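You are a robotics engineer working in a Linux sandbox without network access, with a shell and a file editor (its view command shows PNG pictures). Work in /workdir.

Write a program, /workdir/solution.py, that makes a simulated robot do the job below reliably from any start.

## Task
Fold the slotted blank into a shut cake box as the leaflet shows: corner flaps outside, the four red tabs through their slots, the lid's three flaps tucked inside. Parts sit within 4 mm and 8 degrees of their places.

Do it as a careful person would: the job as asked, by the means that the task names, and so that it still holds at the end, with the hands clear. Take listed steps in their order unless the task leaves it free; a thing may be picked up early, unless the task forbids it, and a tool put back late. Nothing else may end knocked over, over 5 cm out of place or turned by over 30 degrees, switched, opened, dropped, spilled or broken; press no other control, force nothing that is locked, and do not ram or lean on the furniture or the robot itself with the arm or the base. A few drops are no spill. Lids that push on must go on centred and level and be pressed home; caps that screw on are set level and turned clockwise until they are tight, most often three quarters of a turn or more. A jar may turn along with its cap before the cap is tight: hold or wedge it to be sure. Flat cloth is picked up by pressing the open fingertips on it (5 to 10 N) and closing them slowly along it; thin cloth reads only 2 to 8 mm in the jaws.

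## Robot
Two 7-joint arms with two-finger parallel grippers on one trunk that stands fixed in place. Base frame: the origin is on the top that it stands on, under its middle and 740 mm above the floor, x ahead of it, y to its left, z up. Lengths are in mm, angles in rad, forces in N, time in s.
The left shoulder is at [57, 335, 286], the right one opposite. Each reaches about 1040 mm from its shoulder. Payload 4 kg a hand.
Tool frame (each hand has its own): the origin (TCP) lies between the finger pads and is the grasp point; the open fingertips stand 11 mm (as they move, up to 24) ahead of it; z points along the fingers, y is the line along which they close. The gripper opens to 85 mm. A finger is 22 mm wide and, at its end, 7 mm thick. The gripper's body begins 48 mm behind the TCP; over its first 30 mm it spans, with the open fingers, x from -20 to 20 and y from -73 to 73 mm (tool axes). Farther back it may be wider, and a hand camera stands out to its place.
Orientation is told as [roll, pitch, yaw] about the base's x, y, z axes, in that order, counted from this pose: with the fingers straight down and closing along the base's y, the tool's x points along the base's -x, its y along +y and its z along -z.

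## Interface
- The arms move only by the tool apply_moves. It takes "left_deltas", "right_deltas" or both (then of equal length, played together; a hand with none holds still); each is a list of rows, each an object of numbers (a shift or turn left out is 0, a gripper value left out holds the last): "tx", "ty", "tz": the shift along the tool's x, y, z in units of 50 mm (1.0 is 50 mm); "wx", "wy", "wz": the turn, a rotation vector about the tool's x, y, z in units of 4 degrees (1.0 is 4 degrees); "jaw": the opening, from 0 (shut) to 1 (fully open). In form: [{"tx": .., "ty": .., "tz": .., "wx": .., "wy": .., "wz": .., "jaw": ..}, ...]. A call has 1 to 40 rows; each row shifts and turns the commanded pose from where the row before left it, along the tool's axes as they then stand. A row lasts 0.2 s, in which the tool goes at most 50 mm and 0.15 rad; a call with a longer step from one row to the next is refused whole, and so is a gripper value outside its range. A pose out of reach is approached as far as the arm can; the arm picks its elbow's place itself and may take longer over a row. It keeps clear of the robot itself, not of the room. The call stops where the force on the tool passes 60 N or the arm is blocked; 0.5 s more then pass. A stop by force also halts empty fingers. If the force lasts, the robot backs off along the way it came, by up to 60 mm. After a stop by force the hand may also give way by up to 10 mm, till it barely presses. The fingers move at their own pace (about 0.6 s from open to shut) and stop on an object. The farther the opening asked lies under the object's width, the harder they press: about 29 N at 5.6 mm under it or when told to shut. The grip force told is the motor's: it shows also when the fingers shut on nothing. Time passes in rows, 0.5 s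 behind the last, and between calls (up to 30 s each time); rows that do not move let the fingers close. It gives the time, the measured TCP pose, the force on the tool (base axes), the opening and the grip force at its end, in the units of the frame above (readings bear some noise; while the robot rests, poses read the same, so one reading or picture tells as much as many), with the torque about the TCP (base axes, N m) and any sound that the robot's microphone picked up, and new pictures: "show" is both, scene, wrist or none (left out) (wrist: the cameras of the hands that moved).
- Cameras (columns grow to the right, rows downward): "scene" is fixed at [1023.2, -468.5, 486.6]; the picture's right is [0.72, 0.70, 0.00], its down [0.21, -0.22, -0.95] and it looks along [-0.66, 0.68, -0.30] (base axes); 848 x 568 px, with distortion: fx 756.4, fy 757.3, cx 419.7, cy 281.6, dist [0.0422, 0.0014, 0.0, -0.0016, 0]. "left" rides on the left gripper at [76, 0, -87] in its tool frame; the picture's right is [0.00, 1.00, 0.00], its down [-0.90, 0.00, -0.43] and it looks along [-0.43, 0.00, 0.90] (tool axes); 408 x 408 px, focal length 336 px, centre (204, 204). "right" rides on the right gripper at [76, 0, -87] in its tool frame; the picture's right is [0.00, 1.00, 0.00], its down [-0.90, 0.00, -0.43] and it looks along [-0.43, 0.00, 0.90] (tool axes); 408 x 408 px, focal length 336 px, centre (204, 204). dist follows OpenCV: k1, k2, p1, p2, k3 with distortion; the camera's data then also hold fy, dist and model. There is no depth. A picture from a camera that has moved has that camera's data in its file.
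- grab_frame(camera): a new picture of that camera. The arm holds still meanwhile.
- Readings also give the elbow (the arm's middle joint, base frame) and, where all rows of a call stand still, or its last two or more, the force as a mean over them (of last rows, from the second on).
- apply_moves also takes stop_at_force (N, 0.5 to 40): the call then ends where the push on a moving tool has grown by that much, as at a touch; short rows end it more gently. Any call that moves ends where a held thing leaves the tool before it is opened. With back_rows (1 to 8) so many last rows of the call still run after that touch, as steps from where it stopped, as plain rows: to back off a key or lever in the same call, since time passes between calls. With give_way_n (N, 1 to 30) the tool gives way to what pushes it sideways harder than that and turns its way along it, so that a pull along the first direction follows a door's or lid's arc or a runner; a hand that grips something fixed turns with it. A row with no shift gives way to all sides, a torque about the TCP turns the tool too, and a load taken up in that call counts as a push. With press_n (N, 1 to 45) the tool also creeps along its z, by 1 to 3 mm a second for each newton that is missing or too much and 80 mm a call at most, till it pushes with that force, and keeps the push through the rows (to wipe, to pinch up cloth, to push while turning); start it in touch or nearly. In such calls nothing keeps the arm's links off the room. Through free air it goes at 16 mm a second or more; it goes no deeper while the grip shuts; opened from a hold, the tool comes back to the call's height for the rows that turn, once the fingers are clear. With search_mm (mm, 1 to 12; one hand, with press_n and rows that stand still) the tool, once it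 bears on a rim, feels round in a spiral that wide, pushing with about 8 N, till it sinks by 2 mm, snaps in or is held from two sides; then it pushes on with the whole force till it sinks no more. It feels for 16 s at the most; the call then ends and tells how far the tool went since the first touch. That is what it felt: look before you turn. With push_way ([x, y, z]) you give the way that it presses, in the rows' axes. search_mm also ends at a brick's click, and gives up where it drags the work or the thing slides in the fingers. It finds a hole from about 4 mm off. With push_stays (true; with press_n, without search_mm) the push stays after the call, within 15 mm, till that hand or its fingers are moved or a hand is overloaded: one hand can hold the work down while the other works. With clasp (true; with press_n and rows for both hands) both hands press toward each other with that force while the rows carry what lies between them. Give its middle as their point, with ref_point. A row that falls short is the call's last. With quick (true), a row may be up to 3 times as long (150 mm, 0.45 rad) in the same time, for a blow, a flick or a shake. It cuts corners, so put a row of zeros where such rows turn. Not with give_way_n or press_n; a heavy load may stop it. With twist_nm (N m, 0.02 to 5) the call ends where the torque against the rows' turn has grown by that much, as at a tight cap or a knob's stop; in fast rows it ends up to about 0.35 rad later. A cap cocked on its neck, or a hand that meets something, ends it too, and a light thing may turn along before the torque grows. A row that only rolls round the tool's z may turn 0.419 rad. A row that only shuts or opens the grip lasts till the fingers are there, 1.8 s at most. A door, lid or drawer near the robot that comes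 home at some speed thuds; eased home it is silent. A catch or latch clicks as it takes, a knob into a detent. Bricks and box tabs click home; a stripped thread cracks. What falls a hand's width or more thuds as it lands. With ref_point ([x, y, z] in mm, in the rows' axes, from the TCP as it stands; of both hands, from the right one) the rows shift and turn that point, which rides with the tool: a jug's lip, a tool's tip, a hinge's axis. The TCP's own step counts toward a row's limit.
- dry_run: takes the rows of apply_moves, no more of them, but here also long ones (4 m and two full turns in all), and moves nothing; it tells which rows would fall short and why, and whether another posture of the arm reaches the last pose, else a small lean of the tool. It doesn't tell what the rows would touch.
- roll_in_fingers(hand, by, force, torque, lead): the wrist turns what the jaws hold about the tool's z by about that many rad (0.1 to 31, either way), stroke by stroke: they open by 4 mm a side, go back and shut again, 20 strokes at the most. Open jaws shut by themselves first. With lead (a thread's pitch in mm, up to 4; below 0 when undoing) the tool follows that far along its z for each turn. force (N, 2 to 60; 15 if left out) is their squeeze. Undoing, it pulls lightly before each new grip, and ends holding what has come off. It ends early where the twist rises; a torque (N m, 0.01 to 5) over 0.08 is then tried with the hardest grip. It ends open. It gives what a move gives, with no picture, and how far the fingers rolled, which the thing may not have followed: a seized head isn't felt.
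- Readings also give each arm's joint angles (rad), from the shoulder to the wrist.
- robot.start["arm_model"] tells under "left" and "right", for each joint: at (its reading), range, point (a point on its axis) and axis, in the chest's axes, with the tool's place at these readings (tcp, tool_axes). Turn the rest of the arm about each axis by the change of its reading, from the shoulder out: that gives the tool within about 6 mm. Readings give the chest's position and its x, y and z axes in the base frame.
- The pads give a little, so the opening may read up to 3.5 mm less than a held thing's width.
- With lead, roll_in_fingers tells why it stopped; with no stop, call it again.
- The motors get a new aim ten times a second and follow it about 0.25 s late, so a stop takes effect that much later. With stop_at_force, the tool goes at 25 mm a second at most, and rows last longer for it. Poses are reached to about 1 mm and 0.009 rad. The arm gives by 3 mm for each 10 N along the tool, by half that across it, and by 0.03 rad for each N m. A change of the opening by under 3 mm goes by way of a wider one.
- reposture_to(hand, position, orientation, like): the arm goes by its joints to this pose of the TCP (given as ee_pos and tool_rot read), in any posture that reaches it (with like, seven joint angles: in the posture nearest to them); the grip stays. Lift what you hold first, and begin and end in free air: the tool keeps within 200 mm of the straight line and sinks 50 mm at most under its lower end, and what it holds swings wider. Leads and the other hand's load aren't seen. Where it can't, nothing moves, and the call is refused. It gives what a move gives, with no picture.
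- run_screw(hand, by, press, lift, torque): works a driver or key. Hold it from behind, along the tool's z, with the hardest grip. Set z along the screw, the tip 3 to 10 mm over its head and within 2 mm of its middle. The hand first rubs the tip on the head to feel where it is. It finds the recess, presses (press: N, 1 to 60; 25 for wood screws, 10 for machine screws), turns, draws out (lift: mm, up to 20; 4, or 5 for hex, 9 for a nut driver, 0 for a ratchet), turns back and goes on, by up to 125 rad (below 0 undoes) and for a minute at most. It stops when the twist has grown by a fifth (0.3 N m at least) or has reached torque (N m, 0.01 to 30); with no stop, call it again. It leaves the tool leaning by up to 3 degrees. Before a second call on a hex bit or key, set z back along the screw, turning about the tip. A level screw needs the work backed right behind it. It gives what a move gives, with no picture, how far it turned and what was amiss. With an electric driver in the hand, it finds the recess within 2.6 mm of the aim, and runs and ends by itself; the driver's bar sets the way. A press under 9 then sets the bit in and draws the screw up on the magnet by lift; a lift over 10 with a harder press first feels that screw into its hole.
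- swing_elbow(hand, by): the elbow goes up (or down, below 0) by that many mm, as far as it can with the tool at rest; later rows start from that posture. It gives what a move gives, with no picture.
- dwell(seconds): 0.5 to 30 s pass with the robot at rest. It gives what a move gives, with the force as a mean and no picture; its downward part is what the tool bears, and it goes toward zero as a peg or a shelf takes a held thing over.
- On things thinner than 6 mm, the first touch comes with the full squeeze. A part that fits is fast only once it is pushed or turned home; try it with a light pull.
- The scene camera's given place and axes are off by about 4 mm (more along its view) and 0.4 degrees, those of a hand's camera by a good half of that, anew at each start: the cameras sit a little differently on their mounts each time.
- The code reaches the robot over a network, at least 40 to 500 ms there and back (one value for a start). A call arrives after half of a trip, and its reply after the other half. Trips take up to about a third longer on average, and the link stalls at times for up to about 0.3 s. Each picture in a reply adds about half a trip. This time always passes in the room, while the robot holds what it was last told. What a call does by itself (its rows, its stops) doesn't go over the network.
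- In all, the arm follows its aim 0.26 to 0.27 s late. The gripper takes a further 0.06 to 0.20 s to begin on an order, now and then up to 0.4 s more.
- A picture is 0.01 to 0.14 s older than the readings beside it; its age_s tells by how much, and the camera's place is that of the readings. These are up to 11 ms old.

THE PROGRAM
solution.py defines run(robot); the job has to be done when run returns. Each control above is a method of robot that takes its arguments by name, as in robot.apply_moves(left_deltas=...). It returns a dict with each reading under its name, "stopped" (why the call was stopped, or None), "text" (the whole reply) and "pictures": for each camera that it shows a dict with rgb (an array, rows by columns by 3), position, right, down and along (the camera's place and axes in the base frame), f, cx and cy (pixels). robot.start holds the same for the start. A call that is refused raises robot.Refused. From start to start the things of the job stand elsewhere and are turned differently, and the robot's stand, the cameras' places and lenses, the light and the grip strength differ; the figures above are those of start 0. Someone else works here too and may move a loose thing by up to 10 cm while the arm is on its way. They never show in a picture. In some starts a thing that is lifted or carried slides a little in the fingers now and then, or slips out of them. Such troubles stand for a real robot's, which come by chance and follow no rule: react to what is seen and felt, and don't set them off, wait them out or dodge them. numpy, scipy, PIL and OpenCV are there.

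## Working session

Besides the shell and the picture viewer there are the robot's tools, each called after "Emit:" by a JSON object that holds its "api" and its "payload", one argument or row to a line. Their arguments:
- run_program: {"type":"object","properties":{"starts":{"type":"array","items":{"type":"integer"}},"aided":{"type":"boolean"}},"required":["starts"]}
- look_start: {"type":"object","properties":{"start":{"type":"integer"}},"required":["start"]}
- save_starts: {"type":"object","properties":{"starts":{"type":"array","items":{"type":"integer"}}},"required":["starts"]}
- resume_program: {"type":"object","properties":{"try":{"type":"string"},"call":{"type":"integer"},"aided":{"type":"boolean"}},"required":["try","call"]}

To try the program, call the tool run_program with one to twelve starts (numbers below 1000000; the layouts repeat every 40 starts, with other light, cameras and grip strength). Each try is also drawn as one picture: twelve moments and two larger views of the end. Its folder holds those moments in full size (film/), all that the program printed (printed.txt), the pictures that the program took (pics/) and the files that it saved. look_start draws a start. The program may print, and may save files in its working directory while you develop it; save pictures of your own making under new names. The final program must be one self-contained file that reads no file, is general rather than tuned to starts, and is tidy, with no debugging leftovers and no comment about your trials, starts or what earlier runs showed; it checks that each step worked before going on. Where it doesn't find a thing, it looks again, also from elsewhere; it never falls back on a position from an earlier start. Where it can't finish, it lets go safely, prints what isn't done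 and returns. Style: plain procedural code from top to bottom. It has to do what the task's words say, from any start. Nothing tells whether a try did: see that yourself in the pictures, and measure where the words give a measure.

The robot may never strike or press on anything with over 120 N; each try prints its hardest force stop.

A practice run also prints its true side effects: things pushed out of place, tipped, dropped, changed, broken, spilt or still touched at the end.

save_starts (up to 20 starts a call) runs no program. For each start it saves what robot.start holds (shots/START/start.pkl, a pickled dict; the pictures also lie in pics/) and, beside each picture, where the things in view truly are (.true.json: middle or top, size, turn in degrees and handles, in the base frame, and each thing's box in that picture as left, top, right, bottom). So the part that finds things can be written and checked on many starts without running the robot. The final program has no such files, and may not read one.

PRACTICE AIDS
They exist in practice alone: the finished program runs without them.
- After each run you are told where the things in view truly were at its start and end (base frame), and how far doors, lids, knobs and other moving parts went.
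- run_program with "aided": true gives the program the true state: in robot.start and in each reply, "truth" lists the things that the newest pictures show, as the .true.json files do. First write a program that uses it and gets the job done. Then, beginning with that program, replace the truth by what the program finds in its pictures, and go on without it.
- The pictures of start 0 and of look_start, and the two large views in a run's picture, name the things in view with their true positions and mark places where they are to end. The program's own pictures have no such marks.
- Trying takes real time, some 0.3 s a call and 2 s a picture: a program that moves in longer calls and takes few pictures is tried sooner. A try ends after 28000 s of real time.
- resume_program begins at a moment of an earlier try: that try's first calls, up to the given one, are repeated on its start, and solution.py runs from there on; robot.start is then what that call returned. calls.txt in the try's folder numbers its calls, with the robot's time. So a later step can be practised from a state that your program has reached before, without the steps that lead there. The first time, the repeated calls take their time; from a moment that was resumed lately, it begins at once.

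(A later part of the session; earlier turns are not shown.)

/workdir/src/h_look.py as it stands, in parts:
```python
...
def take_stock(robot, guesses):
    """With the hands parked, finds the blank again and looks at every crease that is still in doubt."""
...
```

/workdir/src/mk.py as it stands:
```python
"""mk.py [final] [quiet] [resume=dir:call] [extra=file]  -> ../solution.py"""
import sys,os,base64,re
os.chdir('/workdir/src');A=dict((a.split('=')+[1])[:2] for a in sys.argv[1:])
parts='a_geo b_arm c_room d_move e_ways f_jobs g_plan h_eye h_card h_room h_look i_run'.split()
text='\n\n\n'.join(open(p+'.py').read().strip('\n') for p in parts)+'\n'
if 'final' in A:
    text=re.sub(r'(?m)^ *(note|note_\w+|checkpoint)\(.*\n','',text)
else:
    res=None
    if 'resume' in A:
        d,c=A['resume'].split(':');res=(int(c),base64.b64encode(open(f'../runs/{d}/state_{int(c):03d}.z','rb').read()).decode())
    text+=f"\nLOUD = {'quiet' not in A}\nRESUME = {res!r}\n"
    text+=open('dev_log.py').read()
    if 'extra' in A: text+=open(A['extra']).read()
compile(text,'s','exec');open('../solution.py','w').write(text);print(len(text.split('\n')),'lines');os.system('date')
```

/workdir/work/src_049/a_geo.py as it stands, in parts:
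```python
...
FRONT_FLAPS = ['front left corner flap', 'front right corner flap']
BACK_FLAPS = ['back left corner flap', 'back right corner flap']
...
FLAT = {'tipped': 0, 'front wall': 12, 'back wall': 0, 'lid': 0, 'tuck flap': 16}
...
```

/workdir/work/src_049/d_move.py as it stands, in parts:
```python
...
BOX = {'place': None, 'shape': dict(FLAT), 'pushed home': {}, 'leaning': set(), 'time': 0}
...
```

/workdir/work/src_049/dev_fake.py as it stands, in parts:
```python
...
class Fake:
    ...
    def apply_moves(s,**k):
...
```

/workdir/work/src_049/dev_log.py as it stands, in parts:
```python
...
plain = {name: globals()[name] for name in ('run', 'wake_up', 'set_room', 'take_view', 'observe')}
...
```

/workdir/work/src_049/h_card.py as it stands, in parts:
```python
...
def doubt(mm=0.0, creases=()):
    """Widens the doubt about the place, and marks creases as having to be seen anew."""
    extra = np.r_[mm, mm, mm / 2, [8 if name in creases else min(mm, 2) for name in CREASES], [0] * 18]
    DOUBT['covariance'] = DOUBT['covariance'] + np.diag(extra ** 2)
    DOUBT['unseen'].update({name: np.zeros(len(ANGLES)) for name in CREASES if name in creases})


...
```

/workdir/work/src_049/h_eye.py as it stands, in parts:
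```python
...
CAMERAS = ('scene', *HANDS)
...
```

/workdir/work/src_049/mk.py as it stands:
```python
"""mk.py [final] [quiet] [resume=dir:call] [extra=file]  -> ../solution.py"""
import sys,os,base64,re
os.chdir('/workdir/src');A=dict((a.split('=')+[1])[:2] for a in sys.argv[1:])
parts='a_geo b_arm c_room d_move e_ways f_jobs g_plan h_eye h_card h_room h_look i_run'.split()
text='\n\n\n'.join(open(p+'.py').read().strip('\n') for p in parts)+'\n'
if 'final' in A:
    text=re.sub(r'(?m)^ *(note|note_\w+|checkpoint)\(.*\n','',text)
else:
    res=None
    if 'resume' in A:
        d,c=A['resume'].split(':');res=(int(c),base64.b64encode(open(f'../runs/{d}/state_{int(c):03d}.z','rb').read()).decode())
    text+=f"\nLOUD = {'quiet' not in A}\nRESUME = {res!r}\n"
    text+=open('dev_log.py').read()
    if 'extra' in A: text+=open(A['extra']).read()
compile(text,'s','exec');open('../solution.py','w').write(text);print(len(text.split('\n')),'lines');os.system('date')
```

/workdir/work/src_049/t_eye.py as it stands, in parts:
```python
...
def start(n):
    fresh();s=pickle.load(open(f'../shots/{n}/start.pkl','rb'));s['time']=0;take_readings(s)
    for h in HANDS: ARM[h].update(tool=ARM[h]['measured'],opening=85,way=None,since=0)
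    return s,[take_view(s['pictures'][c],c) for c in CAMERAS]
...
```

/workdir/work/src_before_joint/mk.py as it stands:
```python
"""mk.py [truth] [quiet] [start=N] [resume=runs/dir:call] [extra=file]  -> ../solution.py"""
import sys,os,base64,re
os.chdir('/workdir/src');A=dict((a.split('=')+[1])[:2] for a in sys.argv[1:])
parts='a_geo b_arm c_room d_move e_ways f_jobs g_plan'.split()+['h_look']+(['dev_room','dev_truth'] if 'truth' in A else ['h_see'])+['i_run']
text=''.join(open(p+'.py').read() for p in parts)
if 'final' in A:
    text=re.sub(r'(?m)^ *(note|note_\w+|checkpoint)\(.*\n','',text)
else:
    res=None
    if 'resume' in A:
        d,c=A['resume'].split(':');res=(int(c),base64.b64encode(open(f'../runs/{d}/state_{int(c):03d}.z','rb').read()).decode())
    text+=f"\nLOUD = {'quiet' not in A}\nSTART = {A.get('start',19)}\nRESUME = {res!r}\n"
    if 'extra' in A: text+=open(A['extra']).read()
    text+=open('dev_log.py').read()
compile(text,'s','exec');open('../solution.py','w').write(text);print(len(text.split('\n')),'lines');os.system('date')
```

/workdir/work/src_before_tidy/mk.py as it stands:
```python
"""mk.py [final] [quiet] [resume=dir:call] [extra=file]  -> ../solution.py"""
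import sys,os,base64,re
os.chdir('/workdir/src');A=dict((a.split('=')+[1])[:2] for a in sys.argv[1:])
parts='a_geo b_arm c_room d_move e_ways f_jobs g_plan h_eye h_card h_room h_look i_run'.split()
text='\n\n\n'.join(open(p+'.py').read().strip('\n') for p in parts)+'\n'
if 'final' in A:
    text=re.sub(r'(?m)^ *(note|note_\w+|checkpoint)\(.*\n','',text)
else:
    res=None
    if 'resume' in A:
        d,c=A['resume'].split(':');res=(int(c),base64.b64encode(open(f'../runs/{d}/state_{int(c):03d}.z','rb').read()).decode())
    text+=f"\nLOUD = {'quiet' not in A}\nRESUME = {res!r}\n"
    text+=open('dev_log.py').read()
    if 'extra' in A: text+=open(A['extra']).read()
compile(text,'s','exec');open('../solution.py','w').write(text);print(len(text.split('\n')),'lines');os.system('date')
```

```bash
cd /workdir/src; cat > x_sprung.py <<'E'


def wake_up(robot):
    robot.start['pictures'] = {c: robot.grab_frame(camera=c)['pictures'][c] for c in CAMERAS}
    BOX['shape'] = {**FLAT, 'left wall': 90, 'right wall': 90, 'front wall': 90, **{f: 90 for f in FRONT_FLAPS}, **{f: 50 for f in BACK_FLAPS},
                    **{n: 88 for n in FLAT if n.endswith('tab')}, 'tipped': 90, 'back wall': 90}
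    robot.start.update({k: v for k, v in robot.apply_moves(left_deltas=[{'jaw': 1}] * 4, right_deltas=[{'jaw': 1}] * 4).items() if k != 'pictures'})
    robot.start['pictures'] = {c: robot.grab_frame(camera=c)['pictures'][c] for c in CAMERAS}
    doubt(0, ['back wall', *BACK_FLAPS])
    plain['wake_up'](robot)
    take_stock(robot, [])
E
grep -n "def take_readings" -A16 b_arm.py d_move.py; grep -n "arm_model" *.py | grep -v "^t"; python mk.py quiet extra=x_sprung.py
```

```text
d_move.py:9:def take_readings(reply):
d_move.py-10-    BOX['time'] = reply['time']
d_move.py-11-    for hand in HANDS:
d_move.py-12-        axes = Rotation.from_euler('xyz', reply[f'{hand}_tool_rot']).as_matrix() @ TOOL_DOWN
d_move.py-13-        ARM[hand].update(measured=pose(reply[f'{hand}_ee_pos'], axes), joints=np.array(reply[f'{hand}_joint angles']),
d_move.py-14-                         elbow=np.array(reply[f'{hand}_elbow']), force=np.array(reply[f'{hand}_wrist_force']),
d_move.py-15-                         gap=reply[f'{hand}_opening'])
d_move.py-16-    return reply
d_move.py-17-
d_move.py-18-
d_move.py-19-def standing_balls(hand):
d_move.py-20-    return arm_balls(hand, ARM[hand]['measured'], ARM[hand]['elbow'], ARM[hand]['opening'])
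d_move.py-21-
d_move.py-22-
d_move.py-23-def play(robot, hand, path, **options):
d_move.py-24-    """Runs a path of (tool pose, opening, mm a row) steps and returns the robot's last reply."""
d_move.py-25-    arm, rows = ARM[hand], []
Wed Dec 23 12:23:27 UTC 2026
2369 lines
```

Emit:
{"api": "resume_program", "payload": {
  "try": "049_start1005",
  "call": 305,
  "aided": true
}}

```text
start 1005: the program ran to its end; ended at 1655 s after 220 calls; force stops 0; side effects: none; picture: runs/052_start1005/film.png
truly, at the start (base frame, mm): sturdy cake box middle [218.0, 10.0, 1.0], turned 172.0 degrees; green staff t-shirt middle [607.0, 243.0, 44.0], its own corners (two of the hem, then the upper outer ends) [[513.0, 235.0, 4.0], [617.0, 262.0, 2.0], [526.0, 114.0, 12.0], [538.0, 302.0, 1.0]], the middle of its top edge [717.0, 211.0, 5.0], 12% lying open; cake box leaflet middle [478.0, -235.0, 133.0], turned -83.0 degrees; sturdy cake box front left tab middle [333.0, 73.0, 12.0], turned to 16.0 degrees (shut 84.0, open 0.0); sturdy cake box front left corner flap middle [315.0, 90.0, 10.0], turned to 10.0 degrees (shut 90.0, open 0.0); sturdy cake box back left tab middle [312.0, -84.0, 8.0], turned to 16.0 degrees (shut 84.0, open 0.0); sturdy cake box left dust flap middle [278.0, -188.0, 6.0], turned to 14.0 degrees (shut 90.0, open 0.0); sturdy cake box back left corner flap middle [289.0, -94.0, 3.0], turned to 10.0 degrees (shut 90.0, open 0.0); sturdy cake box left wall middle [319.0, -4.0, 9.0], turned to 14.0 degrees (shut 90.0, open 0.0); sturdy cake box front wall middle [231.0, 103.0, 8.0], turned to 12.0 degrees (shut 90.0, open 0.0); sturdy cake box back wall middle [205.0, -83.0, 1.0], turned to -0.0 degrees (shut 90.0,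 open 0.0); sturdy cake box lid middle [192.0, -176.0, 1.0], turned to -0.0 degrees (shut 90.0, open 0.0); sturdy cake box tuck flap middle [183.0, -245.0, 4.0], turned to 16.0 degrees (shut 90.0, open 0.0); sturdy cake box front right corner flap middle [147.0, 113.0, 10.0], turned to 10.0 degrees (shut 90.0, open 0.0); sturdy cake box back right corner flap middle [121.0, -71.0, 3.0], turned to 10.0 degrees (shut 90.0, open 0.0); sturdy cake box right dust flap middle [106.0, -165.0, 6.0], turned to 14.0 degrees (shut 90.0, open 0.0)
truly, at the end (base frame, mm): sturdy cake box middle [243.0, 183.0, 1.0], turned 132.0 degrees; sturdy cake box tuck flap middle [287.0, 222.0, 56.0], turned to 89.2 degrees (shut 90.0, open 0.0); sturdy cake box lid middle [243.0, 182.0, 67.0], turned to 90.3 degrees (shut 90.0, open 0.0); cake box leaflet middle [478.0, -235.0, 133.0], turned -83.0 degrees; sturdy cake box front wall middle [289.0, 223.0, 34.0], turned to 89.8 degrees (shut 90.0, open 0.0); sturdy cake box front right corner flap middle [231.0, 267.0, 33.0], turned to 88.5 degrees (shut 90.0, open 0.0); sturdy cake box right dust flap middle [199.0, 231.0, 46.0], turned to 94.0 degrees (shut 90.0, open 0.0); sturdy cake box front left corner flap middle [325.0, 161.0, 33.0], turned to 88.2 degrees (shut 90.0, open 0.0); sturdy cake box right wall middle [197.0, 234.0, 35.0], turned to 89.9 degrees (shut 90.0, open 0.0); sturdy cake box left wall middle [289.0, 131.0, 35.0], turned to 90.4 degrees (shut 90.0, open 0.0); sturdy cake box back wall middle [198.0, 142.0, 34.0], turned to 90.5 degrees (shut 90.0, open 0.0); sturdy cake box back right corner flap middle [161.0, 205.0, 33.0], turned to 89.3 degrees (shut 90.0, open 0.0); green staff t-shirt middle [607.0,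 243.0, 44.0], its own corners (two of the hem, then the upper outer ends) [[513.0, 235.0, 4.0], [617.0, 262.0, 2.0], [526.0, 114.0, 12.0], [538.0, 302.0, 1.0]], the middle of its top edge [717.0, 211.0, 5.0], 12% lying open
truly, parts that move: sturdy cake box front left tab turns from 84 (shut) to 0 (open) degrees: 16 at the start, 16 to 172 on the way, 89 at the end; sturdy cake box front left corner flap turns from 90 (shut) to 0 (open) degrees: 10 at the start, -1.3 to 90.8 on the way, 88.2 at the end; sturdy cake box back left tab turns from 84 (shut) to 0 (open) degrees: 16 at the start, 16 to 172 on the way, 87.5 at the end; sturdy cake box left dust flap turns from 90 (shut) to 0 (open) degrees: 14 at the start, 14 to 161.9 on the way, 94.6 at the end; sturdy cake box back left corner flap turns from 90 (shut) to 0 (open) degrees: 10 at the start, 4.2 to 95 on the way, 89.5 at the end; sturdy cake box left wall turns from 90 (shut) to 0 (open) degrees: 14 at the start, 14 to 162.6 on the way, 90.4 at the end; sturdy cake box front wall turns from 90 (shut) to 0 (open) degrees: 12 at the start, 5.4 to 90.5 on the way, 89.8 at the end; sturdy cake box back wall turns from 90 (shut) to 0 (open) degrees: -0 at the start, -0.1 to 90.6 on the way, 90.5 at the end
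The box is folded and shut.
220 1655 end t0 fw90 bw90 l95 tf85 lw90 ldf96 flcf90 flt88 blcf90 blt80 rw89 rdf93 frcf90 frt87 brcf90 brt76
```

```bash
cd /workdir/src; grep -v posture /tmp/c.txt; d=$(ls -d ../runs/052*); echo $d; grep -v "  see .* ok" $d/log.txt | cut -c1-170 | head -70
```

```text
051_start1123 [ 231. -322.  221.] L carries 12 ~ (231,-347,-139|3s) W1.1 ~ (131,-172,-139|6s) W1.1 t1.1 > (231,-347,176|5s) t1.1 t1.1 t1.1 o1.2 o1.1 > (206,-247,-154|4s) F1.2 > (206,-172,146|6s) F1.0 > (206,-247,-154|6s) B1.0 > (6,-147,-109|6s) B1.1 D1.0 > (131,-247,-124|5s) D1.1 > > (31,-297,41|4s) D1.1 > > (306,-247,146|4s) S1.2 U1.2 L1.4 97s
051_start1163 [ 231. -322.  221.] L carries 7 ~ (256,-322,-139|3s) W1.1 > ~ (231,-347,176|8s) W1.1 t1.1 t1.1 t1.0 t0.6 o1.2 o1.1 > (206,-222,-154|5s) F1.2 > (281,-297,176|5s) F1.1 > (206,-297,-169|10s) B1.2 > (256,-247,176|8s) B1.0 D1.0 D1.0 D1.0 S1.1 L1.4 82s
051_start1087 [ 215. -290.   49.] L carries 11 W1.1 ~ (265,-290,49|8s) W1.1 t1.2 t1.2 > > (240,-290,4|10s) t1.2 > (90,-165,-86|9s) t1.1 o1.1 > (190,-215,-131|8s) o1.2 F1.1 > (265,-90,169|8s) F1.2 > (215,-290,19|10s) B1.1 > (415,-190,79|8s) B1.2 D1.0 > (415,-165,79|6s) D1.1 > (40,-115,-116|4s) D1.3 > (215,-90,-176|4s) S1.0 L1.2 133s
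051_start1041 [ 237. -345.  232.] L carries 4 W1.1 W1.1 t1.2 t1.1 t1.1 > (287,-245,-173|10s) t1.2 o1.2 o1.1 > (237,-195,-158|11s) F1.3 > (287,-145,157|12s) F1.1 B1.1 > (187,-245,-143|9s) B1.2 D1.1 D1.1 D1.0 S0.8 U1.3 L1.4 81s
051_start1044 [ 319. -417.   62.] L carries 4 W0.9 W0.9 t1.0 t0.9 t0.9 t0.9 o1.0 > (269,-192,-163|9s) o1.3 F1.1 > (244,-42,167|8s) F1.4 B1.2 > (44,-217,-58|6s) B1.4 D1.3 D1.2 D1.1 > (244,-317,17|7s) S1.2 L1.3 61s
051_start1046 [ 249. -323.  246.] L carries 5 W1.1 W1.1 t1.2 t1.1 t1.1 t0.8 o1.2 o1.1 > (299,-198,-144|7s) F1.2 > (249,-298,21|8s) F1.2 B1.2 > (149,-98,-144|10s) B1.2 D1.2 > (374,-298,21|7s) D1.1 D1.0 S1.2 > (324,-273,36|4s) L1.2 73s
051_start1049 [ 184. -228.  172.] L carries 5 W0.9 > (284,-303,157|9s) W1.0 t1.3 t1.1 t0.9 t0.7 o1.1 > (259,-228,-143|7s) o1.2 F1.2 > (209,-78,127|9s) F1.3 B1.3 > > (234,-253,-158|8s) B1.1 D1.0 D1.0 D1.0 S1.0 U0.7 L1.4 69s
051_start1061 [ 272. -424.   49.] L carries 9 W1.0 > ~ (197,-399,-26|10s) W1.0 t1.1 t1.1 t1.0 t1.0 o1.1 > (222,-349,4|12s) o1.1 F1.1 > > (222,-224,-146|11s) F1.1 > > (272,-324,-176|13s) B1.1 > (47,-99,-101|9s) B1.2 D1.2 D1.2 D1.1 > (197,-174,-176|6s) S0.9 L1.1 107s
../runs/052_start1005
  7  975 room 3 views, origin in table frame [ 112. -360.    0.] yaw 90
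  7  975 posture left 0 False [325. 260. 320.] [-0.4  0.  -0.9] 2.3
  7  975 posture right 0 False [ 325. -260.  320.] [-0.4  0.  -0.9] 2.3
 25 1068       candidate [106. 416. 232.] 90 -113
 25 1068       candidate [172. 419. 209.] 90 -125
 25 1068       candidate [ 99. 360. 256.] 90 -130
 25 1068       candidate [282. 247.  32.] 0 -67
 25 1068       candidate [170. 441. 214.] 0 -107
 25 1068       candidate [102. 365. 252.] 0 -110
 25 1068       candidate [300. 171.  20.] 45 205
 25 1068       candidate [136. 425. 222.] 45 -107
 25 1068       candidate [ 99. 347. 257.] 45 -112
 25 1068       candidate [267. 246.  21.] 0 -129
 25 1068       candidate [273. 254. 355.] 0 -148
 25 1068       candidate [291. 285.  93.] 0 -106
 25 1068 room 12 views, origin in table frame [ 104. -360.    0.] yaw 90
 25 1068 posture left 0 False [325. 260. 320.] [-0.4  0.  -0.9] 2.3
 25 1068 posture right 0 False [ 325. -260.  320.] [-0.4  0.  -0.9] 1.7
 26 1068 STATE [300. 171.  20.] t43 fw90 bw43 l0 tf16 lw90 ldf14 flcf90 flt88 blcf50 blt88 rw89 rdf13 frcf90 frt88 brcf50 brt89 real 1565
 26 1068  TRUE [300. 171.  20.  43.] fw90 bw43 l0 tf16 lw90 ldf14 flcf90 blcf48 blt88 rw90 rdf14 frcf90 frt90 brcf49 brt87
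 32 1135       leg right off 0.13 [-0.13  0.   -0.13 -0.    0.02 -0.   -0.02] None
 39 1156 back_corner_job back right corner flap left 1.14
 44 1165   way left lid [ 28. 226.   1.] [-0.3  0.  -1. ] F [-0.  0. 21.]
 52 1190   way right -35 20 -32 1 F [-3. -1. 13.]
 57 1204     heard: click
 61 1207   way left 36 32 32 1 F [ 9. -1. -1.]
 70 1229 STATE [299. 170.  20.] t90 fw90 bw90 l0 tf18 lw89 ldf14 flcf90 flt88 blcf48 blt92 rw89 rdf14 frcf90 frt87 brcf90 brt84 real 1781
 70 1229  TRUE [300. 169.  19.  91.] fw90 bw90 l0 tf16 lw90 ldf14 flcf90 flt89 blcf48 blt88 rw90 rdf14 frcf90 frt90 brcf91 brt87
 84 1264 back_corner_job back left corner flap right 0.70
 86 1274       leg left off 0.11 [-0.11  0.01 -0.11 -0.    0.01 -0.   -0.01] None
 89 1279   way left front wall [-55.  88. 123.] [-0.3  0.  -1. ] F [-1.  1. 17.]
 95 1294     heard: click
 99 1297   way right 36 24 0 1 F [-9. -1.  2.]
108 1322 STATE [297. 166.  17.] t90 fw90 bw90 l0 tf18 lw89 ldf12 flcf90 flt88 blcf90 blt89 rw87 rdf15 frcf90 frt88 brcf90 brt84 real 1925
108 1322  TRUE [297. 165.  17.  90.] fw90 bw90 l-0 tf16 lw90 ldf14 flcf89 flt89 blcf91 blt88 rw90 rdf14 frcf90 frt90 brcf91 brt87
108 1322 lid_flap_job right dust flap left 1.13
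114 1334   way right front wall [-38.  95. 123.] [ 0.2  0.2 -1. ] F [-2. -2. 13.]
119 1356   way left 62 20 16 1 F [1. 0. 1.]
127 1373 STATE [297. 166.  17.] t90 fw90 bw90 l0 tf16 lw88 ldf13 flcf90 flt88 blcf90 blt90 rw89 rdf93 frcf90 frt83 brcf90 brt84 real 2014
127 1373  TRUE [297. 166.  16.  91.] fw90 bw90 l-0 tf16 lw90 ldf14 flcf89 flt89 blcf90 blt88 rw90 rdf94 frcf89 frt90 brcf90 brt87
127 1373 lid_flap_job tuck flap left 0.99
133 1386   way right front wall [-38.  95. 123.] [ 0.2  0.2 -1. ] F [-3. -4. 13.]
137 1404   way left 35 0 32 1 F [1. 1. 2.]
145 1423 STATE [296. 165.  16.] t90 fw90 bw90 l0 tf85 lw89 ldf14 flcf90 flt88 blcf90 blt90 rw90 rdf93 frcf90 frt83 brcf90 brt84 real 2091
145 1423  TRUE [296. 164.  16.  91.] fw90 bw90 l0 tf85 lw90 ldf14 flcf89 flt89 blcf90 blt88 rw90 rdf94 frcf89 frt90 brcf90 brt87
145 1423 carry left pinch [296. 165.  16.] -> [321. 115.  61.]
149 1438   way left straddle 35 18 1 F [ 1. -0.  3.]
154 1448 carry right pinch [321. 115.  61.] -> [296. 240. 136.]
159 1461   way right straddle -35 0 1 F [0. 1. 0.]
165 1475 STATE [297. 240. 137.] t90 fw90 bw90 l0 tf83 lw91 ldf16 flcf90 flt88 blcf90 blt91 rw89 rdf98 frcf90 frt83 brcf90 brt83 real 2157
165 1475  TRUE [298. 240. 136.  90.] fw90 bw90 l0 tf85 lw90 ldf14 flcf89 flt89 blcf90 blt88 rw90 rdf94 frcf89 frt90 brcf90 brt87
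168 1492 lid_flap_job left dust flap right 1.12
170 1498       leg left off 0.14 [-0.14  0.01 -0.13 -0.   -0.   -0.    0.01] None
173 1503   way left front wall [-45.  88. 120.] [ 0.  0. -1.] F [ 3. -1. 16.]
181 1534   way right 62 -10 16 -1 F [-1.  1.  1.]
189 1554 STATE [299. 240. 135.] t90 fw90 bw90 l0 tf83 lw90 ldf97 flcf90 flt88 blcf90 blt83 rw89 rdf94 frcf90 frt83 brcf90 brt84 real 2277
189 1554  TRUE [299. 241. 135.  90.] fw90 bw90 l-0 tf85 lw90 ldf95 flcf88 flt89 blcf90 blt88 rw90 rdf94 frcf89 frt90 brcf90 brt87
189 1554 set_down_job (0, 80) right 0.94
194 1577   way left left wall 15 45 -1 F [-1. -0.  3.]
203 1607 STATE [244. 182. 135.] t0 fw90 bw90 l1 tf87 lw91 ldf96 flcf90 flt88 blcf90 blt83 rw90 rdf94 frcf90 frt87 brcf90 brt76 real 2339
203 1607  TRUE [244. 182. 135.  -0.] fw90 bw90 l0 tf85 lw90 ldf95 flcf88 flt89 blcf90 blt88 rw90 rdf94 frcf89 frt90 brcf90 brt87
203 1607 lid_job lid right 1.50
208 1616   way left -38 20 0 1 F [ 2. -1. 12.]
210 1624       leg right off 0.11 [-0.1   0.   -0.11 -0.    0.02  0.01 -0.01] None
212 1634   way right 0 25 0 1 F [-0.  1.  5.]
220 1655 STATE [243. 183. 132.] t0 fw90 bw90 l95 tf85 lw90 ldf96 flcf90 flt88 blcf90 blt80 rw89 rdf93 frcf90 frt87 brcf90 brt76 real 2404
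220 1655  TRUE [243. 182. 132.  -0.] fw90 bw90 l90 tf89 lw90 ldf95 flcf88 flt89 blcf90 blt88 rw90 rdf94 frcf88 frt90 brcf89 brt87
220 1655 end t0 fw90 bw90 l95 tf85 lw90 ldf96 flcf90 flt88 blcf90 blt80 rw89 rdf93 frcf90 frt87 brcf90 brt76
```

```bash
cd /workdir/src; python mk.py final; cp ../solution.py ../work/solution_053.py; awk 'length>120' ../solution.py | wc -l; grep -nE "note|checkpoint|open\(|pickle|truth" ../solution.py | head; python -m pyflakes ../solution.py 2>&1 | head
```

```text
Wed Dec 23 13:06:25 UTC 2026
2170 lines
0
python3.13: No module named pyflakes
```

Emit:
{"api": "run_program", "payload": {
  "starts": [1006,1007,1008,1009,1010,1011]
}}

```text
start 1006: the program ran to its end; ended at 1399 s after 439 calls; force stops 0; side effects: none; picture: runs/053_start1006/film.png
truly, at the start (base frame, mm): sturdy cake box middle [249.0, -323.0, 1.0], turned -114.0 degrees; green staff t-shirt middle [399.0, 176.0, 44.0], its own corners (two of the hem, then the upper outer ends) [[338.0, 104.0, 4.0], [393.0, 197.0, 2.0], [433.0, 28.0, 12.0], [308.0, 170.0, 1.0]], the middle of its top edge [500.0, 232.0, 5.0], 12% lying open; sturdy cake box right dust flap middle [386.0, -478.0, 6.0], turned to 14.0 degrees (shut 90.0, open 0.0); sturdy cake box back right tab middle [280.0, -452.0, 8.0], turned to 16.0 degrees (shut 84.0, open 0.0); sturdy cake box back right corner flap middle [300.0, -438.0, 3.0], turned to 10.0 degrees (shut 90.0, open 0.0); sturdy cake box tuck flap middle [484.0, -427.0, 4.0], turned to 16.0 degrees (shut 90.0, open 0.0); sturdy cake box lid middle [421.0, -399.0, 1.0], turned to -0.0 degrees (shut 90.0, open 0.0); sturdy cake box back wall middle [335.0, -361.0, 1.0], turned to -0.0 degrees (shut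 90.0, open 0.0); sturdy cake box right wall middle [208.0, -416.0, 9.0], turned to 14.0 degrees (shut 90.0, open 0.0); sturdy cake box left dust flap middle [456.0, -320.0, 6.0], turned to 14.0 degrees (shut 90.0, open 0.0); sturdy cake box back left corner flap middle [369.0, -283.0, 3.0], turned to 10.0 degrees (shut 90.0, open 0.0); sturdy cake box back left tab middle [365.0, -259.0, 8.0], turned to 16.0 degrees (shut 84.0, open 0.0); cake box leaflet middle [637.0, -259.0, 133.0], turned -49.0 degrees
truly, at the end (base frame, mm): sturdy cake box middle [225.0, -242.0, 1.0], turned -171.0 degrees; sturdy cake box lid middle [225.0, -242.0, 67.0], turned to 90.6 degrees (shut 90.0, open 0.0); sturdy cake box left dust flap middle [289.0, -232.0, 46.0], turned to 94.7 degrees (shut 90.0, open 0.0); sturdy cake box left wall middle [293.0, -230.0, 35.0], turned to 90.6 degrees (shut 90.0, open 0.0); sturdy cake box back left corner flap middle [303.0, -276.0, 33.0], turned to 89.5 degrees (shut 90.0, open 0.0); sturdy cake box tuck flap middle [215.0, -183.0, 56.0], turned to 89.1 degrees (shut 90.0, open 0.0); sturdy cake box front left corner flap middle [287.0, -184.0, 33.0], turned to 90.5 degrees (shut 90.0, open 0.0); sturdy cake box back wall middle [235.0, -302.0, 34.0], turned to 90.5 degrees (shut 90.0, open 0.0); green staff t-shirt middle [399.0, 176.0, 44.0], its own corners (two of the hem, then the upper outer ends) [[338.0, 104.0, 4.0], [393.0, 197.0, 2.0], [433.0, 28.0, 12.0], [308.0, 170.0, 1.0]], the middle of its top edge [500.0, 232.0, 5.0], 12% lying open; sturdy cake box front wall middle [215.0, -182.0, 34.0], turned to 89.8 degrees (shut 90.0, open 0.0); sturdy cake box right wall middle [157.0, -253.0, 35.0], turned to 90.5 degrees (shut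 90.0, open 0.0); sturdy cake box back right corner flap middle [162.0, -299.0, 33.0], turned to 89.2 degrees (shut 90.0, open 0.0); sturdy cake box back right tab middle [165.0, -283.0, 20.0], turned to 87.9 degrees (shut 84.0, open 0.0); sturdy cake box front right corner flap middle [147.0, -207.0, 33.0], turned to 88.7 degrees (shut 90.0, open 0.0); cake box leaflet middle [637.0, -259.0, 133.0], turned -49.0 degrees
truly, parts that move: sturdy cake box right dust flap turns from 90 (shut) to 0 (open) degrees: 14 at the start, 14 to 160.9 on the way, 94 at the end; sturdy cake box back right tab turns from 84 (shut) to 0 (open) degrees: 16 at the start, 16 to 171.6 on the way, 87.9 at the end; sturdy cake box back right corner flap turns from 90 (shut) to 0 (open) degrees: 10 at the start, 6.7 to 95.6 on the way, 89.2 at the end; sturdy cake box tuck flap turns from 90 (shut) to 0 (open) degrees: 16 at the start, 16 to 158.5 on the way, 89.1 at the end; sturdy cake box lid turns from 90 (shut) to 0 (open) degrees: -0 at the start, -0.3 to 90.6 on the way, 90.6 at the end; sturdy cake box back wall turns from 90 (shut) to 0 (open) degrees: -0 at the start, -0.3 to 90.6 on the way, 90.5 at the end; sturdy cake box right wall turns from 90 (shut) to 0 (open) degrees: 14 at the start, 14 to 163.1 on the way, 90.5 at the end; sturdy cake box left dust flap turns from 90 (shut) to 0 (open) degrees: 14 at the start, 14 to 162.1 on the way, 94.7 at the end
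The box is folded and shut.

start 1007: the program ran to its end; ended at 1625 s after 492 calls; force stops 0; side effects: none; picture: runs/053_start1007/film.png
truly, at the start (base frame, mm): sturdy cake box middle [214.0, -290.0, 1.0], turned 49.0 degrees; green staff t-shirt middle [328.0, 176.0, 44.0], its own corners (two of the hem, then the upper outer ends) [[268.0, 104.0, 4.0], [322.0, 197.0, 2.0], [363.0, 28.0, 12.0], [237.0, 170.0, 1.0]], the middle of its top edge [429.0, 232.0, 5.0], 12% lying open; sturdy cake box front left corner flap middle [227.0, -414.0, 10.0], turned to 10.0 degrees (shut 90.0, open 0.0); sturdy cake box front wall middle [284.0, -351.0, 8.0], turned to 12.0 degrees (shut 90.0, open 0.0); cake box leaflet middle [590.0, -264.0, 133.0], turned -47.0 degrees; sturdy cake box front right corner flap middle [339.0, -287.0, 10.0], turned to 10.0 degrees (shut 90.0, open 0.0); sturdy cake box front right tab middle [342.0, -262.0, 12.0], turned to 16.0 degrees (shut 84.0, open 0.0); sturdy cake box left wall middle [146.0, -367.0, 9.0], turned to 14.0 degrees (shut 90.0, open 0.0)
truly, at the end (base frame, mm): green staff t-shirt middle [328.0, 176.0, 44.0], its own corners (two of the hem, then the upper outer ends) [[268.0, 104.0, 4.0], [322.0, 197.0, 2.0], [363.0, 28.0, 12.0], [237.0, 170.0, 1.0]], the middle of its top edge [429.0, 232.0, 5.0], 12% lying open; sturdy cake box back left corner flap middle [271.0, -171.0, 33.0], turned to 89.1 degrees (shut 90.0, open 0.0); sturdy cake box lid middle [190.0, -147.0, 67.0], turned to 90.3 degrees (shut 90.0, open 0.0); sturdy cake box left dust flap middle [252.0, -128.0, 46.0], turned to 94.8 degrees (shut 90.0, open 0.0); sturdy cake box back wall middle [207.0,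 -205.0, 34.0], turned to 90.5 degrees (shut 90.0, open 0.0); sturdy cake box left wall middle [256.0, -127.0, 35.0], turned to 90.0 degrees (shut 90.0, open 0.0); sturdy cake box back right corner flap middle [135.0, -212.0, 33.0], turned to 89.4 degrees (shut 90.0, open 0.0); sturdy cake box front left corner flap middle [244.0, -80.0, 33.0], turned to 88.1 degrees (shut 90.0, open 0.0); sturdy cake box tuck flap middle [172.0, -89.0, 56.0], turned to 87.3 degrees (shut 90.0, open 0.0); sturdy cake box front left tab middle [244.0, -98.0, 21.0], turned to 90.7 degrees (shut 84.0, open 0.0); sturdy cake box right dust flap middle [128.0, -166.0, 46.0], turned to 95.0 degrees (shut 90.0, open 0.0); cake box leaflet middle [590.0, -264.0, 133.0], turned -47.0 degrees; sturdy cake box right wall middle [123.0, -167.0, 35.0], turned to 90.0 degrees (shut 90.0, open 0.0); sturdy cake box front wall middle [172.0, -87.0, 34.0], turned to 88.5 degrees (shut 90.0, open 0.0); sturdy cake box front right corner flap middle [107.0, -121.0, 33.0], turned to 88.5 degrees (shut 90.0, open 0.0)
truly, parts that move: sturdy cake box front left corner flap turns from 90 (shut) to 0 (open) degrees: 10 at the start, -0.8 to 90.8 on the way, 88.1 at the end; sturdy cake box front wall turns from 90 (shut) to 0 (open) degrees: 12 at the start, 2.7 to 90.5 on the way, 88.5 at the end; sturdy cake box front right corner flap turns from 90 (shut) to 0 (open) degrees: 10 at the start, -0.4 to 90.8 on the way, 88.5 at the end; sturdy cake box front right tab turns from 84 (shut) to 0 (open) degrees: 16 at the start, 16 to 172 on the way, 91.2 at the end; sturdy cake box left wall turns from 90 (shut) to 0 (open) degrees: 14 at the start, 14 to 163.3 on the way, 90 at the end; sturdy cake box right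 wall turns from 90 (shut) to 0 (open) degrees: 14 at the start, 14 to 164 on the way, 90 at the end; sturdy cake box back right tab turns from 84 (shut) to 0 (open) degrees: 16 at the start, 16 to 171.5 on the way, 89.4 at the end; sturdy cake box back right corner flap turns from 90 (shut) to 0 (open) degrees: 10 at the start, 4.7 to 94.9 on the way, 89.4 at the end
The box is folded and shut.

start 1008: the program ran to its end; ended at 1525 s after 400 calls; force stops 0; side effects: none; picture: runs/053_start1008/film.png
truly, at the start (base frame, mm): sturdy cake box middle [100.0, 179.0, 1.0], turned -26.0 degrees; sturdy cake box right wall middle [192.0, 133.0, 9.0], turned to 14.0 degrees (shut 90.0, open 0.0); sturdy cake box back right tab middle [231.0, 204.0, 8.0], turned to 16.0 degrees (shut 84.0, open 0.0); sturdy cake box front right tab middle [160.0, 62.0, 12.0], turned to 16.0 degrees (shut 84.0, open 0.0); sturdy cake box back right corner flap middle [218.0, 225.0, 3.0], turned to 10.0 degrees (shut 90.0, open 0.0); sturdy cake box front right corner flap middle [136.0, 59.0, 10.0], turned to 10.0 degrees (shut 90.0, open 0.0); sturdy cake box right dust flap middle [262.0, 309.0, 6.0], turned to 14.0 degrees (shut 90.0, open 0.0); sturdy cake box back wall middle [142.0, 263.0, 1.0], turned to -0.0 degrees (shut 90.0, open 0.0); sturdy cake box front wall middle [59.0, 95.0, 8.0], turned to 12.0 degrees (shut 90.0, open 0.0); sturdy cake box tuck flap middle [214.0, 410.0, 4.0], turned to 16.0 degrees (shut 90.0, open 0.0)
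truly, at the end (base frame, mm): sturdy cake box right dust flap middle [265.0, 184.0, 47.0], turned to 94.1 degrees (shut 90.0, open 0.0); sturdy cake box lid middle [201.0, 174.0, 68.0], turned to 89.3 degrees (shut 90.0, open 0.0); sturdy cake box back right corner flap middle [264.0, 231.0, 33.0], turned to 89.4 degrees (shut 90.0, open 0.0); sturdy cake box right wall middle [269.0, 185.0, 35.0], turned to 90.4 degrees (shut 90.0, open 0.0); sturdy cake box back right tab middle [261.0, 214.0, 20.0], turned to 88.6 degrees (shut 84.0, open 0.0); sturdy cake box front right corner flap middle [279.0, 139.0, 33.0], turned to 88.2 degrees (shut 90.0, open 0.0); sturdy cake box back wall middle [191.0, 234.0, 34.0], turned to 90.5 degrees (shut 90.0, open 0.0); sturdy cake box tuck flap middle [211.0, 115.0, 58.0], turned to 90.3 degrees (shut 90.0, open 0.0); sturdy cake box front right tab middle [271.0, 154.0, 20.0], turned to 91.1 degrees (shut 84.0, open 0.0); sturdy cake box front wall middle [211.0, 113.0, 34.0], turned to 89.8 degrees (shut 90.0, open 0.0); sturdy cake box left wall middle [133.0, 163.0, 35.0], turned to 90.9 degrees (shut 90.0, open 0.0)
truly, parts that move: sturdy cake box right wall turns from 90 (shut) to 0 (open) degrees: 14 at the start, 14 to 163.9 on the way, 90.4 at the end; sturdy cake box back right tab turns from 84 (shut) to 0 (open) degrees: 16 at the start, 16 to 170.5 on the way, 88.6 at the end; sturdy cake box front right tab turns from 84 (shut) to 0 (open) degrees: 16 at the start, 16 to 172 on the way, 91.1 at the end; sturdy cake box back right corner flap turns from 90 (shut) to 0 (open) degrees: 10 at the start, 6.3 to 94.7 on the way, 89.4 at the end; sturdy cake box front right corner flap turns from 90 (shut) to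 0 (open) degrees: 10 at the start, -0.8 to 90.8 on the way, 88.2 at the end; sturdy cake box right dust flap turns from 90 (shut) to 0 (open) degrees: 14 at the start, 14 to 160 on the way, 94.1 at the end; sturdy cake box back wall turns from 90 (shut) to 0 (open) degrees: -0 at the start, -0.6 to 90.6 on the way, 90.5 at the end; sturdy cake box front wall turns from 90 (shut) to 0 (open) degrees: 12 at the start, 4.5 to 90.5 on the way, 89.8 at the end
The box is folded and shut.

start 1009: the program ran to its end; ended at 1495 s after 450 calls; force stops 0; side effects: none; picture: runs/053_start1009/film.png
truly, at the start (base frame, mm): sturdy cake box middle [184.0, -228.0, 1.0], turned 172.0 degrees; green staff t-shirt middle [328.0, 247.0, 44.0], its own corners (two of the hem, then the upper outer ends) [[268.0, 175.0, 4.0], [322.0, 268.0, 2.0], [363.0, 99.0, 12.0], [237.0, 240.0, 1.0]], the middle of its top edge [429.0, 302.0, 5.0], 12% lying open; sturdy cake box left dust flap middle [242.0, -427.0, 6.0], turned to 14.0 degrees (shut 90.0, open 0.0); sturdy cake box back left tab middle [277.0, -323.0, 8.0], turned to 16.0 degrees (shut 84.0, open 0.0); sturdy cake box lid middle [156.0, -414.0, 1.0], turned to -0.0 degrees (shut 90.0, open 0.0); sturdy cake box back left corner flap middle [254.0, -332.0, 3.0], turned to 10.0 degrees (shut 90.0, open 0.0); sturdy cake box back wall middle [170.0, -321.0, 1.0], turned to -0.0 degrees (shut 90.0, open 0.0); sturdy cake box left wall middle [285.0, -243.0, 9.0], turned to 14.0 degrees (shut 90.0, open 0.0)
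truly, at the end (base frame, mm): sturdy cake box middle [239.0, -304.0, 1.0], turned 15.0 degrees; sturdy cake box lid middle [239.0, -304.0, 66.0], turned to 90.9 degrees (shut 90.0, open 0.0); sturdy cake box right dust flap middle [301.0, -286.0, 45.0], turned to 95.4 degrees (shut 90.0, open 0.0); green staff t-shirt middle [328.0, 247.0, 44.0], its own corners (two of the hem, then the upper outer ends) [[268.0, 175.0, 4.0], [322.0, 268.0, 2.0], [363.0, 99.0, 12.0], [237.0, 240.0, 1.0]], the middle of its top edge [429.0, 302.0, 5.0], 12% lying open; sturdy cake box right wall middle [305.0, -286.0, 35.0], turned to 90.8 degrees (shut 90.0, open 0.0); sturdy cake box back right corner flap middle [296.0, -240.0, 33.0], turned to 89.2 degrees (shut 90.0, open 0.0); sturdy cake box front right corner flap middle [320.0, -331.0, 33.0], turned to 88.6 degrees (shut 90.0, open 0.0); sturdy cake box back wall middle [223.0, -245.0, 34.0], turned to 90.5 degrees (shut 90.0, open 0.0); sturdy cake box front wall middle [255.0, -363.0, 34.0], turned to 89.4 degrees (shut 90.0, open 0.0); sturdy cake box left dust flap middle [176.0, -320.0, 45.0], turned to 94.6 degrees (shut 90.0, open 0.0); sturdy cake box left wall middle [173.0, -322.0, 35.0], turned to 90.1 degrees (shut 90.0, open 0.0); sturdy cake box back left corner flap middle [158.0, -277.0, 33.0], turned to 89.4 degrees (shut 90.0, open 0.0); cake box leaflet middle [549.0, -169.0, 133.0], turned -37.0 degrees; sturdy cake box front left corner flap middle [183.0, -368.0, 33.0], turned to 88.2 degrees (shut 90.0, open 0.0)
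truly, parts that move: sturdy cake box left dust flap turns from 90 (shut) to 0 (open) degrees: 14 at the start, 14 to 161.3 on the way, 94.6 at the end; sturdy cake box back left tab turns from 84 (shut) to 0 (open) degrees: 16 at the start, 16 to 172 on the way, 89.2 at the end; sturdy cake box lid turns from 90 (shut) to 0 (open) degrees: -0 at the start, -0.1 to 90.9 on the way, 90.9 at the end; sturdy cake box back left corner flap turns from 90 (shut) to 0 (open) degrees: 10 at the start, 4.8 to 96.9 on the way, 89.4 at the end; sturdy cake box back wall turns from 90 (shut) to 0 (open) degrees: -0 at the start, -0 to 90.6 on the way, 90.5 at the end; sturdy cake box left wall turns from 90 (shut) to 0 (open) degrees: 14 at the start, 14 to 163.1 on the way, 90.1 at the end; sturdy cake box front left tab turns from 84 (shut) to 0 (open) degrees: 16 at the start, 16 to 172 on the way, 90 at the end; sturdy cake box front left corner flap turns from 90 (shut) to 0 (open) degrees: 10 at the start, 0.4 to 90.8 on the way, 88.2 at the end
The box is folded and shut.

start 1010: the program ran to its end; ended at 1369 s after 396 calls; force stops 0; side effects: none; picture: runs/053_start1010/film.png
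truly, at the start (base frame, mm): sturdy cake box middle [152.0, -142.0, 1.0], turned -27.0 degrees; cake box leaflet middle [458.0, -426.0, 133.0], turned -85.0 degrees; green staff t-shirt middle [607.0, 43.0, 44.0], its own corners (two of the hem, then the upper outer ends) [[513.0, 35.0, 4.0], [617.0, 62.0, 2.0], [526.0, -86.0, 12.0], [538.0, 102.0, 1.0]], the middle of its top edge [717.0, 11.0, 5.0], 12% lying open; sturdy cake box right dust flap middle [316.0, -15.0, 6.0], turned to 14.0 degrees (shut 90.0, open 0.0); sturdy cake box back right tab middle [283.0, -119.0, 8.0], turned to 16.0 degrees (shut 84.0, open 0.0); sturdy cake box back right corner flap middle [271.0, -98.0, 3.0], turned to 10.0 degrees (shut 90.0, open 0.0); sturdy cake box lid middle [239.0, 25.0, 1.0], turned to -0.0 degrees (shut 90.0, open 0.0)
truly, at the end (base frame, mm): sturdy cake box middle [358.0, 315.0, 1.0], turned 149.0 degrees; sturdy cake box lid middle [358.0, 314.0, 69.0], turned to 88.5 degrees (shut 90.0, open 0.0); sturdy cake box back wall middle [327.0, 263.0, 34.0], turned to 90.5 degrees (shut 90.0, open 0.0); sturdy cake box right dust flap middle [303.0, 348.0, 48.0], turned to 94.9 degrees (shut 90.0, open 0.0); sturdy cake box tuck flap middle [388.0, 366.0, 60.0], turned to 92.2 degrees (shut 90.0, open 0.0); sturdy cake box back right corner flap middle [273.0, 311.0, 33.0], turned to 89.4 degrees (shut 90.0, open 0.0); sturdy cake box left wall middle [417.0, 279.0, 35.0], turned to 89.9 degrees (shut 90.0, open 0.0); sturdy cake box right wall middle [299.0, 350.0, 35.0], turned to 89.9 degrees (shut 90.0, open 0.0); sturdy cake box front wall middle [389.0, 367.0, 34.0], turned to 89.9 degrees (shut 90.0, open 0.0); sturdy cake box front left corner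 flap middle [443.0, 319.0, 33.0], turned to 88.6 degrees (shut 90.0, open 0.0); sturdy cake box front right corner flap middle [321.0, 392.0, 33.0], turned to 88.3 degrees (shut 90.0, open 0.0); cake box leaflet middle [458.0, -426.0, 133.0], turned -85.0 degrees; green staff t-shirt middle [607.0, 43.0, 44.0], its own corners (two of the hem, then the upper outer ends) [[513.0, 35.0, 4.0], [617.0, 62.0, 2.0], [526.0, -86.0, 12.0], [538.0, 102.0, 1.0]], the middle of its top edge [717.0, 11.0, 5.0], 12% lying open
truly, parts that move: sturdy cake box right dust flap turns from 90 (shut) to 0 (open) degrees: 14 at the start, 14 to 161.7 on the way, 94.9 at the end; sturdy cake box back right tab turns from 84 (shut) to 0 (open) degrees: 16 at the start, 16 to 172 on the way, 89 at the end; sturdy cake box back right corner flap turns from 90 (shut) to 0 (open) degrees: 10 at the start, 4.2 to 97.3 on the way, 89.4 at the end; sturdy cake box lid turns from 90 (shut) to 0 (open) degrees: -0 at the start, -0.2 to 88.5 on the way, 88.5 at the end; sturdy cake box left dust flap turns from 90 (shut) to 0 (open) degrees: 14 at the start, 14 to 162.7 on the way, 95.6 at the end; sturdy cake box front right tab turns from 84 (shut) to 0 (open) degrees: 16 at the start, 16 to 171.9 on the way, 90.6 at the end; sturdy cake box right wall turns from 90 (shut) to 0 (open) degrees: 14 at the start, 14 to 163.3 on the way, 89.9 at the end; sturdy cake box front right corner flap turns from 90 (shut) to 0 (open) degrees: 10 at the start, -0.6 to 90.8 on the way, 88.3 at the end
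The box is folded and shut.

start 1011: the program ran to its end; ended at 1436 s after 435 calls; force stops 0; side effects: none; picture: runs/053_start1011/film.png
truly, at the start (base frame, mm): sturdy cake box middle [170.0, -162.0, 1.0], turned -42.0 degrees; sturdy cake box right dust flap middle [361.0, -80.0, 6.0], turned to 14.0 degrees (shut 90.0, open 0.0); sturdy cake box tuck flap middle [343.0, 29.0, 4.0], turned to 16.0 degrees (shut 90.0, open 0.0); sturdy cake box lid middle [296.0, -22.0, 1.0], turned to -0.0 degrees (shut 90.0, open 0.0); sturdy cake box back right corner flap middle [296.0, -149.0, 3.0], turned to 10.0 degrees (shut 90.0, open 0.0); sturdy cake box left dust flap middle [232.0, 36.0, 6.0], turned to 14.0 degrees (shut 90.0, open 0.0); sturdy cake box back right tab middle [302.0, -173.0, 8.0], turned to 16.0 degrees (shut 84.0, open 0.0); sturdy cake box back wall middle [234.0, -92.0, 1.0], turned to -0.0 degrees (shut 90.0, open 0.0); green staff t-shirt middle [607.0, 43.0, 44.0], its own corners (two of the hem, then the upper outer ends) [[513.0, 34.0, 4.0], [617.0, 61.0, 2.0], [526.0, -86.0, 12.0], [538.0, 102.0, 1.0]], the middle of its top edge [717.0, 10.0, 5.0], 12% lying open; sturdy cake box back left corner flap middle [170.0, -36.0, 3.0], turned to 10.0 degrees (shut 90.0, open 0.0); cake box leaflet middle [450.0, -361.0, 133.0], turned -96.0 degrees; sturdy cake box back left tab middle [146.0, -31.0, 8.0], turned to 16.0 degrees (shut 84.0, open 0.0); sturdy cake box right wall middle [246.0, -230.0, 9.0], turned to 14.0 degrees (shut 90.0, open 0.0); sturdy cake box left wall middle [94.0, -93.0, 9.0], turned to 14.0 degrees (shut 90.0, open 0.0); sturdy cake box front right tab middle [196.0, -291.0, 12.0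], turned to 16.0 degrees (shut 84.0, open 0.0); sturdy cake box front right corner flap middle [171.0, -287.0, 10.0], turned to 10.0 degrees (shut 90.0, open 0.0)
truly, at the end (base frame, mm): sturdy cake box lid middle [275.0, 242.0, 66.0], turned to 90.8 degrees (shut 90.0, open 0.0); sturdy cake box right dust flap middle [335.0, 218.0, 45.0], turned to 94.7 degrees (shut 90.0, open 0.0); cake box leaflet middle [450.0, -361.0, 133.0], turned -96.0 degrees; sturdy cake box tuck flap middle [252.0, 187.0, 55.0], turned to 89.4 degrees (shut 90.0, open 0.0); sturdy cake box right wall middle [339.0, 215.0, 35.0], turned to 89.6 degrees (shut 90.0, open 0.0); sturdy cake box back right corner flap middle [359.0, 258.0, 33.0], turned to 89.5 degrees (shut 90.0, open 0.0); sturdy cake box back wall middle [299.0, 298.0, 34.0], turned to 90.5 degrees (shut 90.0, open 0.0); sturdy cake box left dust flap middle [215.0, 268.0, 45.0], turned to 94.0 degrees (shut 90.0, open 0.0); sturdy cake box front wall middle [251.0, 185.0, 34.0], turned to 89.3 degrees (shut 90.0, open 0.0); sturdy cake box left wall middle [212.0, 269.0, 35.0], turned to 90.3 degrees (shut 90.0, open 0.0); sturdy cake box back left corner flap middle [228.0, 313.0, 33.0], turned to 89.4 degrees (shut 90.0, open 0.0); sturdy cake box front left corner flap middle [191.0, 226.0, 33.0], turned to 88.5 degrees (shut 90.0, open 0.0)
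truly, parts that move: sturdy cake box right dust flap turns from 90 (shut) to 0 (open) degrees: 14 at the start, 14 to 161.9 on the way, 94.7 at the end; sturdy cake box tuck flap turns from 90 (shut) to 0 (open) degrees: 16 at the start, 16 to 158.8 on the way, 89.4 at the end; sturdy cake box lid turns from 90 (shut) to 0 (open) degrees: -0 at the start, -0.2 to 90.8 on the way, 90.8 at the end; sturdy cake box back right corner flap turns from 90 (shut) to 0 (open) degrees: 10 at the start, 3.3 to 96.9 on the way, 89.5 at the end; sturdy cake box left dust flap turns from 90 (shut) to 0 (open) degrees: 14 at the start, 14 to 161 on the way, 94 at the end; sturdy cake box back right tab turns from 84 (shut) to 0 (open) degrees: 16 at the start, 16 to 172 on the way, 88.6 at the end; sturdy cake box back wall turns from 90 (shut) to 0 (open) degrees: -0 at the start, -0.1 to 90.6 on the way, 90.5 at the end; sturdy cake box back left corner flap turns from 90 (shut) to 0 (open) degrees: 10 at the start, 7.3 to 93 on the way, 89.4 at the end
The box is folded and shut.
```

```bash
cd /workdir/runs; ls 053_start1006/film; python - <<'E'
import cv2,numpy as np,glob
ims=[]
for d in sorted(glob.glob('053_start*')):
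    f=sorted(glob.glob(d+'/pics/*.png'),key=lambda n:int(n.split('/')[-1].split('_')[0]))
    hand=[n for n in f if 'scene' not in n][-2:]
    ims+=[cv2.resize(cv2.imread(n),(306,306),interpolation=cv2.INTER_AREA) for n in hand]
cv2.imwrite('../work/v.png',np.vstack([np.hstack(ims[i:i+4]) for i in (0,4,8)]))
print(cv2.imread('053_start1007/film.png').shape)
E
```

```text
00_0s.png
01_70s.png
02_169s.png
03_238s.png
04_366s.png
05_529s.png
06_730s.png
07_879s.png
08_1021s.png
09_1145s.png
10_1291s.png
11_1399s.png
(1000, 1280, 3)
```

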